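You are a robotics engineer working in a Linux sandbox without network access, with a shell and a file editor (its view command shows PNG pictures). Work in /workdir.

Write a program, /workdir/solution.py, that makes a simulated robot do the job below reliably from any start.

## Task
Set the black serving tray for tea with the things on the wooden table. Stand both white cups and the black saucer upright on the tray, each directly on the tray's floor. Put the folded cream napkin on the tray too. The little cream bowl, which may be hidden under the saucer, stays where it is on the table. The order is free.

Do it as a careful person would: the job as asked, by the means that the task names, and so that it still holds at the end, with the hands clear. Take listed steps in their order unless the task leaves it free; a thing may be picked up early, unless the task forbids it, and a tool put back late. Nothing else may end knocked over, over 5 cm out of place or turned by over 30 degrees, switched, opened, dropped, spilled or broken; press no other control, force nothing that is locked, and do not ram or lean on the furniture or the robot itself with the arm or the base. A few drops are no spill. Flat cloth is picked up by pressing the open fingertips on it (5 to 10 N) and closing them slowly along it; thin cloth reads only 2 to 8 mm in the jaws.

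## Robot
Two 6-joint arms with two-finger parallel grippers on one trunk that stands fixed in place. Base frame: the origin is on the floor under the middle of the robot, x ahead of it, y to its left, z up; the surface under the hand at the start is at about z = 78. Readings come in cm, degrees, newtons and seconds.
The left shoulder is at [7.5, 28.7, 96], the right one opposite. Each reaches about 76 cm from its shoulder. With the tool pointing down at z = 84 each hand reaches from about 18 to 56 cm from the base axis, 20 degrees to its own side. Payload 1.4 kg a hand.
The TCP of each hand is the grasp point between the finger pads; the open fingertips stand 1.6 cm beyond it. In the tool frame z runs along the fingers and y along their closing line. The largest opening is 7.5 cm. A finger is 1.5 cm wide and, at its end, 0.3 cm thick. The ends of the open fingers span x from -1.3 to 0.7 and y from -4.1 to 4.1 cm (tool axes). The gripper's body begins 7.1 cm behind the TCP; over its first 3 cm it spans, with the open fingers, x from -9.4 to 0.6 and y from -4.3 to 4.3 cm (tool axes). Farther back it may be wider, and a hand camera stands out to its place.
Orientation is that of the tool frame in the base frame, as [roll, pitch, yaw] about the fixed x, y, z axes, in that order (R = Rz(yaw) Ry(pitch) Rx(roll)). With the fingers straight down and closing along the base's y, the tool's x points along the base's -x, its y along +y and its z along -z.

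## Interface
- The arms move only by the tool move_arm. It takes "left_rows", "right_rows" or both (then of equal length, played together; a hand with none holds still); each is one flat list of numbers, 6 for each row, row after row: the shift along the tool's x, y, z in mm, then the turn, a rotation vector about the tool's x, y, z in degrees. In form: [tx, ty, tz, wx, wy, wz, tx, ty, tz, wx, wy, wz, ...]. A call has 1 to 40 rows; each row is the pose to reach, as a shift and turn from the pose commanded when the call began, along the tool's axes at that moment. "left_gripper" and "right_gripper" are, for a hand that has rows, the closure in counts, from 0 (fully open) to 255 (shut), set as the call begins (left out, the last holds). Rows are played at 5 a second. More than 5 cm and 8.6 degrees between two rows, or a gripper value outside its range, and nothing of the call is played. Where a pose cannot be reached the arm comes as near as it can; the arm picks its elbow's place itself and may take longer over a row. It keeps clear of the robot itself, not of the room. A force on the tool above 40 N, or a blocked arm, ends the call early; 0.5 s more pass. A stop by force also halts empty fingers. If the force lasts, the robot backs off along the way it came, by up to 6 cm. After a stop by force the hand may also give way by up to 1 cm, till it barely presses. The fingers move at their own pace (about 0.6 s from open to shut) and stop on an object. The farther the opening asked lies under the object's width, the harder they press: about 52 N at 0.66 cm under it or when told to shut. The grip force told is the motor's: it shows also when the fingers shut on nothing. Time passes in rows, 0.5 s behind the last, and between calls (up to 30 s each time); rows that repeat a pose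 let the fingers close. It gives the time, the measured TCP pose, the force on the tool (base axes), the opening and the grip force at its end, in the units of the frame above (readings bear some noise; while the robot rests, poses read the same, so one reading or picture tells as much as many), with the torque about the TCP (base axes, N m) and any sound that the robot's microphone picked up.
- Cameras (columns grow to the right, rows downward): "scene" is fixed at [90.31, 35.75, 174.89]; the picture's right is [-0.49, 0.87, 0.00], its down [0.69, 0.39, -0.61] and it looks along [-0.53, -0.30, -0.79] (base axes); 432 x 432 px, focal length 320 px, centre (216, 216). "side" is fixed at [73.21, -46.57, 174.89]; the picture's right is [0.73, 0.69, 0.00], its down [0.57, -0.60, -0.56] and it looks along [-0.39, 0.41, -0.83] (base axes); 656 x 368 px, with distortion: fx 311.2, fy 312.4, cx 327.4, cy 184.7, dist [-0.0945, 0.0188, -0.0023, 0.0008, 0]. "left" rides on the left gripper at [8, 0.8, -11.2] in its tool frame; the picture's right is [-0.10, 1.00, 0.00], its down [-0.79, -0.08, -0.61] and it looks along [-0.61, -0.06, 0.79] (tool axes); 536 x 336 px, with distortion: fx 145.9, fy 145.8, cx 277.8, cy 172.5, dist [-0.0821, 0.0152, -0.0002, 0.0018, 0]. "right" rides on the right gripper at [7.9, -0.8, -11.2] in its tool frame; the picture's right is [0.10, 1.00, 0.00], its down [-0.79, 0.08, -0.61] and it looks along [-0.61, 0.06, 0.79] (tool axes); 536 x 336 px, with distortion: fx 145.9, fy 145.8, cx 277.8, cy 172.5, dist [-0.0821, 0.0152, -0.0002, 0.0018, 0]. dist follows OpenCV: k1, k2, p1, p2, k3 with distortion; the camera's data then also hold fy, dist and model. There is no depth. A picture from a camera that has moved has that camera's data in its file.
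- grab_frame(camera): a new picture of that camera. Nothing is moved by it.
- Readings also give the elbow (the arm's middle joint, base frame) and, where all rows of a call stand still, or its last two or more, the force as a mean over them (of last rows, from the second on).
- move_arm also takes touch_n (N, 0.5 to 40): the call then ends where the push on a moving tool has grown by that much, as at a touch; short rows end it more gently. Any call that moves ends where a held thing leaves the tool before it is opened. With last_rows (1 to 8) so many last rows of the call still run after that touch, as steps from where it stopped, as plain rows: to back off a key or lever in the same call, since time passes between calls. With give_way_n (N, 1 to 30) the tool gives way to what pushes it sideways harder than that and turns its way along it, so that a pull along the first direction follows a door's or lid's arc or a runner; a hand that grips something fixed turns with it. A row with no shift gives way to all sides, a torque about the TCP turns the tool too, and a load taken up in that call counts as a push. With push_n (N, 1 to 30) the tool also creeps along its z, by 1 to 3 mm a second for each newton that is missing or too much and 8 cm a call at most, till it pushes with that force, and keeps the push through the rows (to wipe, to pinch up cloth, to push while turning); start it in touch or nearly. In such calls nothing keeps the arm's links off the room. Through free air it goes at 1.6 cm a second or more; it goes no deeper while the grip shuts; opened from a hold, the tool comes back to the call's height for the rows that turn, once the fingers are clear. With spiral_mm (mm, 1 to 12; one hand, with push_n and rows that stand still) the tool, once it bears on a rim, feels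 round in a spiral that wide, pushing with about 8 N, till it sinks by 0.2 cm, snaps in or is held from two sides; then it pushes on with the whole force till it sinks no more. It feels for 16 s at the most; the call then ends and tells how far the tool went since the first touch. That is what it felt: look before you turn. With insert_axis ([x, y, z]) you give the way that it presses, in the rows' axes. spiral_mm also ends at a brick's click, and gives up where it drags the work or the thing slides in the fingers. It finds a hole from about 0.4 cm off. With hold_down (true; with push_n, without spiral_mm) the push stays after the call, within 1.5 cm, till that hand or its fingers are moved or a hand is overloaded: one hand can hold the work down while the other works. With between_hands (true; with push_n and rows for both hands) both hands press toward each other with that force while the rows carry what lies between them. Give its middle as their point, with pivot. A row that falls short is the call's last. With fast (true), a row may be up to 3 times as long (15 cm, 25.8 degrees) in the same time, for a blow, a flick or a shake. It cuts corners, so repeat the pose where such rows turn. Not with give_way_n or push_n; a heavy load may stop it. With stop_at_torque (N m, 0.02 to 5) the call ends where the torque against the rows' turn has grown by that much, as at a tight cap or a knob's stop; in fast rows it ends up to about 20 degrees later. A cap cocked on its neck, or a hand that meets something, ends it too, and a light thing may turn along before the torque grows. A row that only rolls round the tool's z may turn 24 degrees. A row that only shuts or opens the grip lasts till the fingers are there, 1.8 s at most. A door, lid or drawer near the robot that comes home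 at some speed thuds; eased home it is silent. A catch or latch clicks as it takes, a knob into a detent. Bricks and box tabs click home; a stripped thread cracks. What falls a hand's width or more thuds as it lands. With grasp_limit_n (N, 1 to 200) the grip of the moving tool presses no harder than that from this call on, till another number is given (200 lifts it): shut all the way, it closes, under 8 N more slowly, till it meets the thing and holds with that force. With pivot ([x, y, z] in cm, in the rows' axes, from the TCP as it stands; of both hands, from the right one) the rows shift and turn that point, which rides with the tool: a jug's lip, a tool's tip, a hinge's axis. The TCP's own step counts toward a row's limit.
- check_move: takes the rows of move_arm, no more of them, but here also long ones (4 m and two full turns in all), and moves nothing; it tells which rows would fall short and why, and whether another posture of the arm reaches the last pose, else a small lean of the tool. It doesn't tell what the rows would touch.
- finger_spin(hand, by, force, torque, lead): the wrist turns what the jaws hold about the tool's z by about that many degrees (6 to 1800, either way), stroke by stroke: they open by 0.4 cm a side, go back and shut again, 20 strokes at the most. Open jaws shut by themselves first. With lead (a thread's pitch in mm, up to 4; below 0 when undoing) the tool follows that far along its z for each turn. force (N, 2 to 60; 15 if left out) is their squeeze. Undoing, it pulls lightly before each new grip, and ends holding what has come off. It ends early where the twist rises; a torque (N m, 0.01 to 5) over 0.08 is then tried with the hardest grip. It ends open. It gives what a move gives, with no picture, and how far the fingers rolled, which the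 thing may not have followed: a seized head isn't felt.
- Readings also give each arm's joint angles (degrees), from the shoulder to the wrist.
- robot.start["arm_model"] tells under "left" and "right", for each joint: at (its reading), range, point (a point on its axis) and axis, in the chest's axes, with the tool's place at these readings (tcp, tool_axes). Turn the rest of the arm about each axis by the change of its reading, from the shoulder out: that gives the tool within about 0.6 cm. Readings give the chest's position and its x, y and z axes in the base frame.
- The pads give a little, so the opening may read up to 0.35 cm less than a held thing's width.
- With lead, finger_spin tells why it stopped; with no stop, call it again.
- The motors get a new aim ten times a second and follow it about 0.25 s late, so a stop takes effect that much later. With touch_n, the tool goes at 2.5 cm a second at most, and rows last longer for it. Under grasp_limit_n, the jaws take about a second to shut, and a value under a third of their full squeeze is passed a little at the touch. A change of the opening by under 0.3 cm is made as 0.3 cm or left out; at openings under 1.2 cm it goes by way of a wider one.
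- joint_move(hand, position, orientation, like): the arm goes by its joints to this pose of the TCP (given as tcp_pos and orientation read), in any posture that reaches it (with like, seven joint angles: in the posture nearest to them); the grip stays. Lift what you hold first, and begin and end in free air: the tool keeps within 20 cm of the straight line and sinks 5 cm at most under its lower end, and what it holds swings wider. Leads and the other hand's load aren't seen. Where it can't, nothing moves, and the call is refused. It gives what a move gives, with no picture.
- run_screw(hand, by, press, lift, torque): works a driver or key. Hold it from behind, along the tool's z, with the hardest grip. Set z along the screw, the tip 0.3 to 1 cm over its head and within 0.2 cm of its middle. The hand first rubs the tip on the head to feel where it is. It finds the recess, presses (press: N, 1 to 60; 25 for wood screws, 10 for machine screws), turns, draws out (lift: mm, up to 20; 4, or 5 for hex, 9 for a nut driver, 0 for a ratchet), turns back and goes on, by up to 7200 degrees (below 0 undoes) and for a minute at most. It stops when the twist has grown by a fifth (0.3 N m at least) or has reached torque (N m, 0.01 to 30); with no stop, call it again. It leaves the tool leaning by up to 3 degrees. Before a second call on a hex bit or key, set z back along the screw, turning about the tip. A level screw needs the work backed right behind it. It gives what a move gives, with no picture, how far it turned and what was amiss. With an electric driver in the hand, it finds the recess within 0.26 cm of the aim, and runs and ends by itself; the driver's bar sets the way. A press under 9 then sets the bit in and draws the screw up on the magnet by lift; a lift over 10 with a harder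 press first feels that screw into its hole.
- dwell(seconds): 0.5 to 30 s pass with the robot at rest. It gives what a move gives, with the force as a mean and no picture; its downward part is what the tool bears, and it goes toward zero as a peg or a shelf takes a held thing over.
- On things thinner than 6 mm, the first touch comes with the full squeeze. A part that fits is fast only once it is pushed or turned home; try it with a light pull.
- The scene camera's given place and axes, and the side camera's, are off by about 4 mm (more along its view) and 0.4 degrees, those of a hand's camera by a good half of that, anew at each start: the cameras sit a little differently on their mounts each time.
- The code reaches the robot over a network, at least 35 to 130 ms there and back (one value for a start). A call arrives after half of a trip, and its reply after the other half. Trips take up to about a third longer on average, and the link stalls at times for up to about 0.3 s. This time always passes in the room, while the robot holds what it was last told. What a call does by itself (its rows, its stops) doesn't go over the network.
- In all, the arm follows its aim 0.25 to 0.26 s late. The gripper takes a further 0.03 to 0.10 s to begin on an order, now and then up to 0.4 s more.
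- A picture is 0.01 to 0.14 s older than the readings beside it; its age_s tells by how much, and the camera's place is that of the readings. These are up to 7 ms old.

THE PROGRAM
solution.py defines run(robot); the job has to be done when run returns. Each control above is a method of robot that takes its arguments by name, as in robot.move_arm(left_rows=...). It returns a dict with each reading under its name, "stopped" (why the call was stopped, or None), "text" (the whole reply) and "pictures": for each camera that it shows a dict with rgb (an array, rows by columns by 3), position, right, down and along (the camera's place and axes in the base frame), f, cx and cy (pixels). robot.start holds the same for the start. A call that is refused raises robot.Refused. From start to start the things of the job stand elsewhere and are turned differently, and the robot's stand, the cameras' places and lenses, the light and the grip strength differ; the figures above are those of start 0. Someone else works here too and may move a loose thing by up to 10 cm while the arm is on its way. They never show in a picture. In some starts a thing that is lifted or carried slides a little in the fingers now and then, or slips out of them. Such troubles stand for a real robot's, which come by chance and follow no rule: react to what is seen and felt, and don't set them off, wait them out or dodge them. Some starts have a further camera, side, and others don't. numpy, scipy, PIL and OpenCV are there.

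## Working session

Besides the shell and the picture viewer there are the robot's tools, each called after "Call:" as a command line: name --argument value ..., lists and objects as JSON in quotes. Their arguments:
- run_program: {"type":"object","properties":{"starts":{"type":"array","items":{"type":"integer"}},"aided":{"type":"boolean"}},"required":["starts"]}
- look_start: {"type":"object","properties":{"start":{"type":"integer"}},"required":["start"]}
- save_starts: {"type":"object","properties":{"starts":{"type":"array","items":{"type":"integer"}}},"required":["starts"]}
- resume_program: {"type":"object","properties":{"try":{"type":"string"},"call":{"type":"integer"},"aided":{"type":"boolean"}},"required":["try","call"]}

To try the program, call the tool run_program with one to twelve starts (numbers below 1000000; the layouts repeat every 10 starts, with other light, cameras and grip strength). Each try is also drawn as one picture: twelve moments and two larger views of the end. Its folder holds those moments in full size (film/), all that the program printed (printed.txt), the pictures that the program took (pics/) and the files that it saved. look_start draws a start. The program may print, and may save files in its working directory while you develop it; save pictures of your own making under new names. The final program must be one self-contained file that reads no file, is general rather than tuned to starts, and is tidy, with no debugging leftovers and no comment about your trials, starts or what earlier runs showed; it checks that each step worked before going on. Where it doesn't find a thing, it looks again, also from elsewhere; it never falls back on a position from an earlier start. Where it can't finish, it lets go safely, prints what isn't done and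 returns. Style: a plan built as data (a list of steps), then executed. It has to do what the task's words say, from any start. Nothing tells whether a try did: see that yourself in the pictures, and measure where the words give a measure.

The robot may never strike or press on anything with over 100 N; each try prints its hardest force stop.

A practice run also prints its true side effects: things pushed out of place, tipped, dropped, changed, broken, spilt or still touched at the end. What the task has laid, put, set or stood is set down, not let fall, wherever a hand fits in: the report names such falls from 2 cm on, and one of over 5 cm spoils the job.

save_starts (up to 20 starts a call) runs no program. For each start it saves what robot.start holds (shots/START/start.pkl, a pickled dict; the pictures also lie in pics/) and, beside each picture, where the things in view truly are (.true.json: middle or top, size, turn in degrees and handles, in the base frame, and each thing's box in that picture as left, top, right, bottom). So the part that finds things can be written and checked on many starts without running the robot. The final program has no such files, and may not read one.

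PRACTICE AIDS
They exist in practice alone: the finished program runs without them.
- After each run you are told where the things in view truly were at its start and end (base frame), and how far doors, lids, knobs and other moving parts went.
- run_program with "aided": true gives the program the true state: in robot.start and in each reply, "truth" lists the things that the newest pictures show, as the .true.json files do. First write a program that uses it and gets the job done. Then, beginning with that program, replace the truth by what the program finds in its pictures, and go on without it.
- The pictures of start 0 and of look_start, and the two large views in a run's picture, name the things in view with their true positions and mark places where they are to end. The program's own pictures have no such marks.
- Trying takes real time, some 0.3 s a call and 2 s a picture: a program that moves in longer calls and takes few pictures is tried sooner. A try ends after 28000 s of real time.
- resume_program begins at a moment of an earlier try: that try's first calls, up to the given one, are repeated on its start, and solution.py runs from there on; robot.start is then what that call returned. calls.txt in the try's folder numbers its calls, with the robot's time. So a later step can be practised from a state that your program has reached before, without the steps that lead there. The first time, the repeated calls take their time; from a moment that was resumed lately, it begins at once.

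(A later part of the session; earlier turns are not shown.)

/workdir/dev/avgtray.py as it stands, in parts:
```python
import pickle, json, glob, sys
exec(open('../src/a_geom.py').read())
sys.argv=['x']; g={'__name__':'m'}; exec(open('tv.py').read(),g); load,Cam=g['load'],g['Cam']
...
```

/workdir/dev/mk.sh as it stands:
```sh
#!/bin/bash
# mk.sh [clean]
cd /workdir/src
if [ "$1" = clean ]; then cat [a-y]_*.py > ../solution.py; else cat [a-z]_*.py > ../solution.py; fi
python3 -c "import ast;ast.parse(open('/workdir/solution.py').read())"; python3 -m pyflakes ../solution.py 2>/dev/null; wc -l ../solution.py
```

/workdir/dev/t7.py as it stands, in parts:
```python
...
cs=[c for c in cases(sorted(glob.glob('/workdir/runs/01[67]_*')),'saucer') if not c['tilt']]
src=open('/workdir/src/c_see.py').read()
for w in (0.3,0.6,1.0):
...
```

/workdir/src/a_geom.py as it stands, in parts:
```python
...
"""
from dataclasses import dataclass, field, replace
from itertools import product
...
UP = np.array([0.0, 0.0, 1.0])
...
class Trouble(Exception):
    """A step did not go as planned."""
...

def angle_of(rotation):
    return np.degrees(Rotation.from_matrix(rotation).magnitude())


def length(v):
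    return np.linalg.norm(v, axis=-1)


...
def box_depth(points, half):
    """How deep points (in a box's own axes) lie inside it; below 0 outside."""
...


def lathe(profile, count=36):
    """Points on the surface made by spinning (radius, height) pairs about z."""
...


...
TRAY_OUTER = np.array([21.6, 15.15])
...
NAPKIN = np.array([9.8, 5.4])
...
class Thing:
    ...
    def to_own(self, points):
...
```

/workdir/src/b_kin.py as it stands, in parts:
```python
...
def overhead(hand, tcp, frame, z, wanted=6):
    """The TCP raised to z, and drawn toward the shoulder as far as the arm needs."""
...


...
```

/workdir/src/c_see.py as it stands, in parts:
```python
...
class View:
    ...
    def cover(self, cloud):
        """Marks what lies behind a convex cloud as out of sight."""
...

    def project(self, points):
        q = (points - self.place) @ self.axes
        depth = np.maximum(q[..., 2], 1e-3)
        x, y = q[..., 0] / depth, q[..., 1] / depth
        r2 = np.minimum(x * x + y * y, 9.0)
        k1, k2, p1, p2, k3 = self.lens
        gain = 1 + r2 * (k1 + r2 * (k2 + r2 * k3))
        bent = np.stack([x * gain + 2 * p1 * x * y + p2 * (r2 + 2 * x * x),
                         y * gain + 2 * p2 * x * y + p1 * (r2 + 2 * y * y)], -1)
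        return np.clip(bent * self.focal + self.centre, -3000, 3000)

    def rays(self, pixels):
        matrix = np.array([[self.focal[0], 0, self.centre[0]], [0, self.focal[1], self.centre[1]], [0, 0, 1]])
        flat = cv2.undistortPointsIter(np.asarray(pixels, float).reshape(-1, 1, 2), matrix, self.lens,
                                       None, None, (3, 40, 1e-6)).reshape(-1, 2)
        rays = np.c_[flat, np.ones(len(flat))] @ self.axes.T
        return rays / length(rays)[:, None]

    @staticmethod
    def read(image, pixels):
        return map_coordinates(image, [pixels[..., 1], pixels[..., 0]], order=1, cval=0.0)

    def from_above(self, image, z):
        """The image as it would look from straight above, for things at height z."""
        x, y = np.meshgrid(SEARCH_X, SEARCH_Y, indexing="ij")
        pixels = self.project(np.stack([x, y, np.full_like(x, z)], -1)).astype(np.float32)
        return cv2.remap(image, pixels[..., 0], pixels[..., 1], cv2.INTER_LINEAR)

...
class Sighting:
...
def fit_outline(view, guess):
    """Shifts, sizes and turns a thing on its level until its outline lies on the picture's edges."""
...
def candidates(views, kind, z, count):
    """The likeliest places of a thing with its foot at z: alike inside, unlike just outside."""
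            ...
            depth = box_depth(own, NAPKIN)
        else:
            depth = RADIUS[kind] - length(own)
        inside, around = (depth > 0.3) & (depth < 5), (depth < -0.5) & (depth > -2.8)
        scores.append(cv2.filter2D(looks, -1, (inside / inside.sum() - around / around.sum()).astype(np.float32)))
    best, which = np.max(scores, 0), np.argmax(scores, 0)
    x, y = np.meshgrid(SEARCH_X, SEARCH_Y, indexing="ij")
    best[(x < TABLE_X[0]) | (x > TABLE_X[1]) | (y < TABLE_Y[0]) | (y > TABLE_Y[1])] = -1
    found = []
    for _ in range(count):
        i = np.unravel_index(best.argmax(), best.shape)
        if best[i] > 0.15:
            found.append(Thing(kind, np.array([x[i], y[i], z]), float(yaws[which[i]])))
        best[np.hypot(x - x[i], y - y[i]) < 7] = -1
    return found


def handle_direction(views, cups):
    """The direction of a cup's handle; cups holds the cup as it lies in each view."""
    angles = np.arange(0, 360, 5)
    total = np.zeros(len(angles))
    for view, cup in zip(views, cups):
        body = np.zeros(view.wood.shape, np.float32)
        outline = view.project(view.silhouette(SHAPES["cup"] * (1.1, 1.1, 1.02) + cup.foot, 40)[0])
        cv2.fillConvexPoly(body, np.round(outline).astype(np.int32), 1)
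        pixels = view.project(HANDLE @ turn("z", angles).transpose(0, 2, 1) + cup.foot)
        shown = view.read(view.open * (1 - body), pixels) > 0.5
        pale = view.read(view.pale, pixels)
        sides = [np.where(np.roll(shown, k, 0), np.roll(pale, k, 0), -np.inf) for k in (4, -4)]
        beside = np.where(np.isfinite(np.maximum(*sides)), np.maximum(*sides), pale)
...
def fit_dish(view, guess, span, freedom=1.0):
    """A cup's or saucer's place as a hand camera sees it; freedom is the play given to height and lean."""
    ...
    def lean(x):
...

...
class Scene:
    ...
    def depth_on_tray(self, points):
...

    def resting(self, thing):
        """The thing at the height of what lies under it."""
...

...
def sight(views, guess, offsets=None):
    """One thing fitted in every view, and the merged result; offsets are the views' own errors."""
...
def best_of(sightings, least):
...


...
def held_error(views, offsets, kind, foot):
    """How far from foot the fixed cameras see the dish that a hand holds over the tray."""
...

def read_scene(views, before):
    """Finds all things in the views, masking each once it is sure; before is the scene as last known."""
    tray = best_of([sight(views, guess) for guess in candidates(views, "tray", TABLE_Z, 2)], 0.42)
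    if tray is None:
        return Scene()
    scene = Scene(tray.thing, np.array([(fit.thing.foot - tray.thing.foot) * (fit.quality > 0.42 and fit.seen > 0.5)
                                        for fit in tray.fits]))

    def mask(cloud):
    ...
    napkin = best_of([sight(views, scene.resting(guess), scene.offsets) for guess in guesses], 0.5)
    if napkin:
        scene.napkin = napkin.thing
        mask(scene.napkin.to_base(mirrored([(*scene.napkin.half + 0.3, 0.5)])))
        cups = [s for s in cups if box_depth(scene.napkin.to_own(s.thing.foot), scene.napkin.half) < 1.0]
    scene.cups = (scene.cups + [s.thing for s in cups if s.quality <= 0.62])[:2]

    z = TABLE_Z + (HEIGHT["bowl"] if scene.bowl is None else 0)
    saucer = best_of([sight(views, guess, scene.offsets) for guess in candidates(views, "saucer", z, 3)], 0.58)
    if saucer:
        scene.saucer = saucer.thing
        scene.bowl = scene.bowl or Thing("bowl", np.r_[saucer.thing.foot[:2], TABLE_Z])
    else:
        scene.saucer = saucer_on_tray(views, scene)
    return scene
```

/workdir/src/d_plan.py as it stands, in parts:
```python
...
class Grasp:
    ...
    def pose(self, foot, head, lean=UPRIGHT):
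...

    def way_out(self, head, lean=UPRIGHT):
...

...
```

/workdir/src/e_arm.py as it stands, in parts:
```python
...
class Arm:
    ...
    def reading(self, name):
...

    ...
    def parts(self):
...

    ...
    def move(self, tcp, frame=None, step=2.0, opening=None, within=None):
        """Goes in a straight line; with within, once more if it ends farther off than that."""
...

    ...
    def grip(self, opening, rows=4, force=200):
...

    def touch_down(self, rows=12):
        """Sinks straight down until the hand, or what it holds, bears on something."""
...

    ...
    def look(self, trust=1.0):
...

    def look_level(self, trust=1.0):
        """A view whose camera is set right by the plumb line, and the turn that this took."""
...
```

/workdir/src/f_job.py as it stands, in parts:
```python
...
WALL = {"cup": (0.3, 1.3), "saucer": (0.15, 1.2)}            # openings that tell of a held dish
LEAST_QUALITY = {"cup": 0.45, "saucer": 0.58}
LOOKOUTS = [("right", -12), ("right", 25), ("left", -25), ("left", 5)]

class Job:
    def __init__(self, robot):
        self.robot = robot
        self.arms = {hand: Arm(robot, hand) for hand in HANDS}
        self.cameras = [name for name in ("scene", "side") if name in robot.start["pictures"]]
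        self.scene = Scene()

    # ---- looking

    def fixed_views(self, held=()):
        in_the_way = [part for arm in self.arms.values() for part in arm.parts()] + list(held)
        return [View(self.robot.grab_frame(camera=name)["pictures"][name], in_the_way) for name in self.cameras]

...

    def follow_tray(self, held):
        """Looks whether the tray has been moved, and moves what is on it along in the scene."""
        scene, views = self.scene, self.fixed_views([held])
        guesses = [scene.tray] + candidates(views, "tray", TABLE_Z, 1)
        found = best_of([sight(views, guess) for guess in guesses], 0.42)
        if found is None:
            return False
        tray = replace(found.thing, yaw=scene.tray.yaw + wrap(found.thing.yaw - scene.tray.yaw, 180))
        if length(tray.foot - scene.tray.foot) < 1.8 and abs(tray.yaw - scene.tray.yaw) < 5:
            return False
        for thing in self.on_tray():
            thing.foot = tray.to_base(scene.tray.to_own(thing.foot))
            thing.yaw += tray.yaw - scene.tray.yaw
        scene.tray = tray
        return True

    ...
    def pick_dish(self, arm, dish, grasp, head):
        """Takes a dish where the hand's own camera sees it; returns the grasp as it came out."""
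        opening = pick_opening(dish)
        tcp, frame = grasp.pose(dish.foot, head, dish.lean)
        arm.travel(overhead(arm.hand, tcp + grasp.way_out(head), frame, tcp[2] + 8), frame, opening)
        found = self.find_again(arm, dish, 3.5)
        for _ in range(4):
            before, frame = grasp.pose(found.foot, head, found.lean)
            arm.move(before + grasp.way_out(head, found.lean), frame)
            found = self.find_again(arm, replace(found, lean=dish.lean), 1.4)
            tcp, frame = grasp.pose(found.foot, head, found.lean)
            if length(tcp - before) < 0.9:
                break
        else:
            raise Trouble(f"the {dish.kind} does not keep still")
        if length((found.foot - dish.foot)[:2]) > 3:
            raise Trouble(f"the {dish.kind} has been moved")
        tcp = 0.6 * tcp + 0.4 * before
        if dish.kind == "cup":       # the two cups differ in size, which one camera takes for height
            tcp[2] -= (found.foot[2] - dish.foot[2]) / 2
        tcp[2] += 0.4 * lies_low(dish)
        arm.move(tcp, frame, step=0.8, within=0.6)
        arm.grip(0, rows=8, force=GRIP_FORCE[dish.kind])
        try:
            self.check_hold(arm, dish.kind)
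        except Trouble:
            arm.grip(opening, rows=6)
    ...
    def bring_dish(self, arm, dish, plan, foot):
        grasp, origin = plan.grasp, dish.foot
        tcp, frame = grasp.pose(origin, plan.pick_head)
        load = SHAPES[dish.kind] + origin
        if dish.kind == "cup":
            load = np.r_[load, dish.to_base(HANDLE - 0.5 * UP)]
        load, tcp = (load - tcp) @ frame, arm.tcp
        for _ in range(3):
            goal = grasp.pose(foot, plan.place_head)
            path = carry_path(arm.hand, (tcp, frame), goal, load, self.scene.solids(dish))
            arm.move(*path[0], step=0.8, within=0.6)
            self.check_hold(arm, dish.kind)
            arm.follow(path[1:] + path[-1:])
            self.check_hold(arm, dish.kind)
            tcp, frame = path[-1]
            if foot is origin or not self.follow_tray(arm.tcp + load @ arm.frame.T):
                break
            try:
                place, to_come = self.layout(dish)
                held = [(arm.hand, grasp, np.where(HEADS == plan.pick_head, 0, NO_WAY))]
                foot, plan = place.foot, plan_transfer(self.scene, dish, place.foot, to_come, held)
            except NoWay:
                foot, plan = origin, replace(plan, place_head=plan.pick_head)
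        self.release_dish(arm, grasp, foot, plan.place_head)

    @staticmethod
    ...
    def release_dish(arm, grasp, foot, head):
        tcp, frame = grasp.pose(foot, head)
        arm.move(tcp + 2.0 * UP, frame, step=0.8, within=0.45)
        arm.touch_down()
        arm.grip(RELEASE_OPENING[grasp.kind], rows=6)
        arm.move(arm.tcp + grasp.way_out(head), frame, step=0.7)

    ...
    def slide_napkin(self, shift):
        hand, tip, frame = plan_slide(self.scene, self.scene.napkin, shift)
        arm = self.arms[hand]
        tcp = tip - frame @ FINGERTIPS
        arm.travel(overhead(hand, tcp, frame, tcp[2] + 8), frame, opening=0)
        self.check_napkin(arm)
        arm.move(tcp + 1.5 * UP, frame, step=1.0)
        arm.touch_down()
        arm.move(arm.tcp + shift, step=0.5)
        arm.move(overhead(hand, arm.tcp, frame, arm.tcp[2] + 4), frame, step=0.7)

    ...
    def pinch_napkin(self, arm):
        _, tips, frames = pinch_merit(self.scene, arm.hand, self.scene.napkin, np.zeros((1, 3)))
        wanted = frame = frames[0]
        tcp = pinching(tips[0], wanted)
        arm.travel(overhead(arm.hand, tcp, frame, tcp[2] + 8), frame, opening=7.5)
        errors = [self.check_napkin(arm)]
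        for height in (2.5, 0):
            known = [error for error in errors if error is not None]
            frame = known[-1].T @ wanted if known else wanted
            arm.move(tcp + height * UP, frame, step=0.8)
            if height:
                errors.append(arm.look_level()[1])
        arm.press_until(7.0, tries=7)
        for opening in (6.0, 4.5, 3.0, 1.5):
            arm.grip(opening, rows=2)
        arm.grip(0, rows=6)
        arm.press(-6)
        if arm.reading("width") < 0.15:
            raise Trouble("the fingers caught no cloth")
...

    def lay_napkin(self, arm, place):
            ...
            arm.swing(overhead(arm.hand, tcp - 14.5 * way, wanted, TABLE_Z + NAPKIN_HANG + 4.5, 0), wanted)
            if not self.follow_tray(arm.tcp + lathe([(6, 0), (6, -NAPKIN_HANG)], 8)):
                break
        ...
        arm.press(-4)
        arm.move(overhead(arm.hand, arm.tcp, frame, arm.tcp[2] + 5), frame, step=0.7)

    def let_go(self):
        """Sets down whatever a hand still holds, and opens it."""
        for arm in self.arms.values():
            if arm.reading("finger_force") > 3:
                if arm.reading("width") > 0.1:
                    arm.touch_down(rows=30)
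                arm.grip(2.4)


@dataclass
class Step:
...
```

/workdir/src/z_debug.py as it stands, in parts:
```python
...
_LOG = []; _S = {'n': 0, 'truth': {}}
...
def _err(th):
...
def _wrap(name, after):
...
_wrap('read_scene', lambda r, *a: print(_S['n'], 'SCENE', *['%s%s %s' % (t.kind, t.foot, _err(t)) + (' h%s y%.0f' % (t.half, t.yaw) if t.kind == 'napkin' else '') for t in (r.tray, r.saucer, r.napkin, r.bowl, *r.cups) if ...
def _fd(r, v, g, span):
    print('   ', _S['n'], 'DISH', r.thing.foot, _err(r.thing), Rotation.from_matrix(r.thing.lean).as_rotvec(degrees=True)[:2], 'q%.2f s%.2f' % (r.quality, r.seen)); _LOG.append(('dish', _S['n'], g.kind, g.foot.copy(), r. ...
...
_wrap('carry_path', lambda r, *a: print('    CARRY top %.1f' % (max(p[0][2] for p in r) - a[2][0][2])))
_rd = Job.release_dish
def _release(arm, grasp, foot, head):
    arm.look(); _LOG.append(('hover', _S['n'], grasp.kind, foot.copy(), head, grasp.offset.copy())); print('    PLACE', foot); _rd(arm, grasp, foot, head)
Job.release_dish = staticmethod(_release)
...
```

```bash
cd /workdir; python3 - <<'E'
s=open('src/c_see.py').read()
old=s[s.index("    found = []\n    for guess in guesses:\n        cup = best_of"):s.index("def read_scene(")]
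new='''    found = []
    for guess in guesses:
        cup = best_of([sight(views, guess, scene.offsets)], 0.4)
        found.append(cup and best_of([sight(views, scene.resting(cup.thing), scene.offsets)], 0.48))
        if scene.depth_on_tray(guess.foot) < 0:
            found.append(best_of([sight(views, replace(guess, kind="bowl"), scene.offsets)], 0.68))

    def rank(sighting):              # bowl and cup look alike, but the bowl stays where it is
        thing = sighting.thing
        former = before.bowl is not None and length(thing.foot - before.bowl.foot) < 4
        return sighting.quality * sighting.seen ** 0.3 + (thing.kind == "bowl") * (0.3 if former else -0.03)

    kept = []
    for sighting in sorted(filter(None, found), key=rank, reverse=True):
        if all(length(sighting.thing.foot - other.thing.foot) > 6.5 for other in kept):
            sighting.thing.yaw = handle_direction(views, [fit.thing for fit in sighting.fits])
            kept.append(sighting)
    return kept


'''
s=s.replace(old,new)
s=s.replace('''    saucer = best_of([sight(views, guess, scene.offsets) for guess in candidates(views, "saucer", z, 3)], 0.58)
''','''    saucers = [sight(views, guess, scene.offsets) for guess in candidates(views, "saucer", z, 4)]
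    saucer = best_of([s for s in saucers if box_depth(scene.tray.to_own(s.thing.foot), TRAY_OUTER) < 1], 0.58)
''')
open('src/c_see.py','w').write(s)

s=open('src/f_job.py').read()
s=s.replace('''LEAST_QUALITY = {"cup": 0.45, "saucer": 0.58}
''','''LEAST_QUALITY = {"cup": 0.45, "saucer": 0.5}
DROOP = {"cup": 0.4, "saucer": 1.6}                          # how far a held dish may sag
''')
s=s.replace('''        self.scene = Scene()

''','''        self.scene = Scene()
        self.doubted = None          # the last thing that a hand did not find where the fixed cameras did

''',1)
old=s[s.index("    @staticmethod\n    def find_again"):s.index("    def follow_tray")]
new='''    def tolerance(self, thing):
        """How far a hand may see a thing from its place: farther once a second survey has borne that out."""
        confirmed = self.doubted is not None and length(self.doubted.foot - thing.foot) < 1.5
        return 6.0 if confirmed else 3.0

    def doubt(self, thing):
        self.doubted = thing
        return Trouble(f"the {thing.kind} is not where it was")

    def find_again(self, arm, dish, guess, span, freedom=1.0):
        found = fit_dish(arm.look(), guess, span, freedom)
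        if (found.quality < LEAST_QUALITY[dish.kind] or found.seen < 0.35
                or length((found.thing.foot - dish.foot)[:2]) > self.tolerance(dish)):
            raise self.doubt(dish)
        return found.thing

    def check_napkin(self, arm):
        """Looks from the hand whether the napkin still lies there.

        Returns how far from its place the hand sees it, and the hand's error in lean."""
        napkin = self.scene.napkin
        view, error = arm.look_level()
        found = fit_outline(view, fit_outline(view, napkin).thing)
        shift = found.thing.foot - napkin.foot
        if found.quality > 0.5 and length(shift) < self.tolerance(napkin):
            return shift, error
        again = best_of([sight(self.fixed_views(), napkin, self.scene.offsets[:len(self.cameras)])], 0.5)
        if again is None or length(again.thing.foot - napkin.foot) > 1.5:
            raise self.doubt(napkin)
        return np.zeros(3), error

'''
s=s.replace(old,new)
s=s.replace('''    def follow_tray(self, held):
        """Looks whether the tray has been moved, and moves what is on it along in the scene."""
        scene, views = self.scene, self.fixed_views([held])
''','''    def follow_tray(self, views, held):
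        """Looks whether the tray has been moved, and moves what is on it along in the scene."""
        scene, views = self.scene, [view.without(held) for view in views]
''')
s=s.replace('''        found = best_of([sight(views, guess) for guess in guesses], 0.42)
        if found is None:''','''        found = best_of([sight(views, guess, scene.offsets[:len(views)]) for guess in guesses], 0.42)
        if found is None:''')
s=s.replace('''    def fixed_views(self, held=()):
        in_the_way = [part for arm in self.arms.values() for part in arm.parts()] + list(held)
''','''    def fixed_views(self):
        in_the_way = [part for arm in self.arms.values() for part in arm.parts()]
''')
old=s[s.index("        found = self.find_again(arm, dish, 3.5)"):s.index("        if dish.kind == \"cup\":       # the two")]
new='''        found = self.find_again(arm, dish, dish, self.tolerance(dish) + 0.5)
        for _ in range(4):
            before, frame = grasp.pose(found.foot, head, found.lean)
            arm.move(before + grasp.way_out(head, found.lean), frame)
            if dish.kind == "cup":
                found = self.find_again(arm, dish, replace(found, lean=dish.lean), 1.4)
            else:                    # from so low, the saucer's height and lean can't be told
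                found = self.find_again(arm, dish, found, 1.4, freedom=0.2)
            tcp, frame = grasp.pose(found.foot, head, found.lean)
            if length(tcp - before) < (0.9 if dish.kind == "cup" else 1.6):
                break
        else:
            raise Trouble(f"the {dish.kind} does not keep still")
        tcp = before + (0.6 if dish.kind == "cup" else 0.3) * (tcp - before)
'''
s=s.replace(old,new)
s=s.replace('''        load, tcp = (load - tcp) @ frame, arm.tcp
''','''        load, tcp = (load - DROOP[dish.kind] * UP - tcp) @ frame, arm.tcp
''')
s=s.replace('''            if foot is origin or not self.follow_tray(arm.tcp + load @ arm.frame.T):
                break
''','''            views = self.fixed_views()
            if foot is origin or not self.follow_tray(views, arm.tcp + load @ arm.frame.T):
                break
''')
s=s.replace('''        self.release_dish(arm, grasp, foot, plan.place_head)
''','''        held = arm.tcp - grasp.pose(0, plan.place_head)[0]
        error = 0 if foot is origin else held_error(views, self.scene.offsets, dish.kind, held)
        self.release_dish(arm, grasp, foot - error, plan.place_head)
        dish.foot = foot
''')
s=s.replace('''        arm.move(tcp + 2.0 * UP, frame, step=0.8, within=0.45)
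''','''        slant = frame[:, 2] * (1, 1, 0)                  # a slanted hand creeps forward as it presses
        arm.move(tcp + 2.0 * UP - 1.1 * length(slant) * slant, frame, step=0.8, within=0.45)
''')
s=s.replace('''        self.check_napkin(arm)
        arm.move(tcp + 1.5 * UP, frame, step=1.0)''','''        arm.move(tcp + self.check_napkin(arm)[0] + 1.5 * UP, frame, step=1.0)''')
s=s.replace('''        errors = [self.check_napkin(arm)]
''','''        shift, error = self.check_napkin(arm)
        tcp, errors = tcp + shift, [error]
''')
s=s.replace("if not self.follow_tray(arm.tcp + lathe(","if not self.follow_tray(self.fixed_views(), arm.tcp + lathe(")
s=s.replace('''        arm.move(overhead(arm.hand, arm.tcp, frame, arm.tcp[2] + 5), frame, step=0.7)

''','''        arm.move(overhead(arm.hand, arm.tcp, frame, arm.tcp[2] + 5), frame, step=0.7)
        self.scene.napkin = place

''')
s=s.replace('''            if arm.reading("finger_force") > 3:
                if arm.reading("width") > 0.1:
                    arm.touch_down(rows=30)
                arm.grip(2.4)
''','''            if arm.reading("finger_force") > 3:
                with suppress(Trouble, self.robot.Refused):
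                    if arm.reading("width") > 0.1:
                        arm.touch_down(rows=30)
                with suppress(Trouble, self.robot.Refused):
                    arm.grip(2.4)
''')
open('src/f_job.py','w').write(s)

s=open('src/a_geom.py').read()
s=s.replace("from dataclasses import","from contextlib import suppress\nfrom copy import copy\nfrom dataclasses import")
s=s.replace('''def angle_of(rotation):
    return np.degrees(Rotation.from_matrix(rotation).magnitude())


''','')
open('src/a_geom.py','w').write(s)

s=open('src/c_see.py').read()
s=s.replace('''    def project(self, points):''','''    def without(self, cloud):
        view = copy(self)
        view.open = self.open.copy()
        view.cover(cloud)
        return view

    def project(self, points):''',1)
open('src/c_see.py','w').write(s)

s=open('src/z_debug.py').read()
s=s.replace("def _fd(r, v, g, span):","def _fd(r, v, g, span, *a):")
s=s.replace("    arm.look(); _LOG.append(('hover'","    _LOG.append(('hover'")
s=s.replace("_rd = Job.release_dish","""_wrap('held_error', lambda r, v, o, k, f: print('    HELD', r, 'true', _err(Thing(k, f))))
_cn = Job.check_napkin
def _check(s, arm):
    r = _cn(s, arm); print('    NAPKIN shift', r[0], _err(replace(s.scene.napkin, foot=s.scene.napkin.foot + r[0]))); return r
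Job.check_napkin = _check
_rd = Job.release_dish""")
open('src/z_debug.py','w').write(s)
E
export OMP_NUM_THREADS=1 OPENBLAS_NUM_THREADS=1; time python3 dev/t22.py | grep -v "017_start5\|start14"; dev/mk.sh
```

```text
111
S14 1 off [2.19 0.7 ] 1.0s
017_start4:132 1 off [1.07 0.21] 1.0s napkin [-2.38  0.39  0.3 ] tilt 0
1484 ../solution.py
real	2m30.796s
user	4m54.975s
sys	0m1.725s
```

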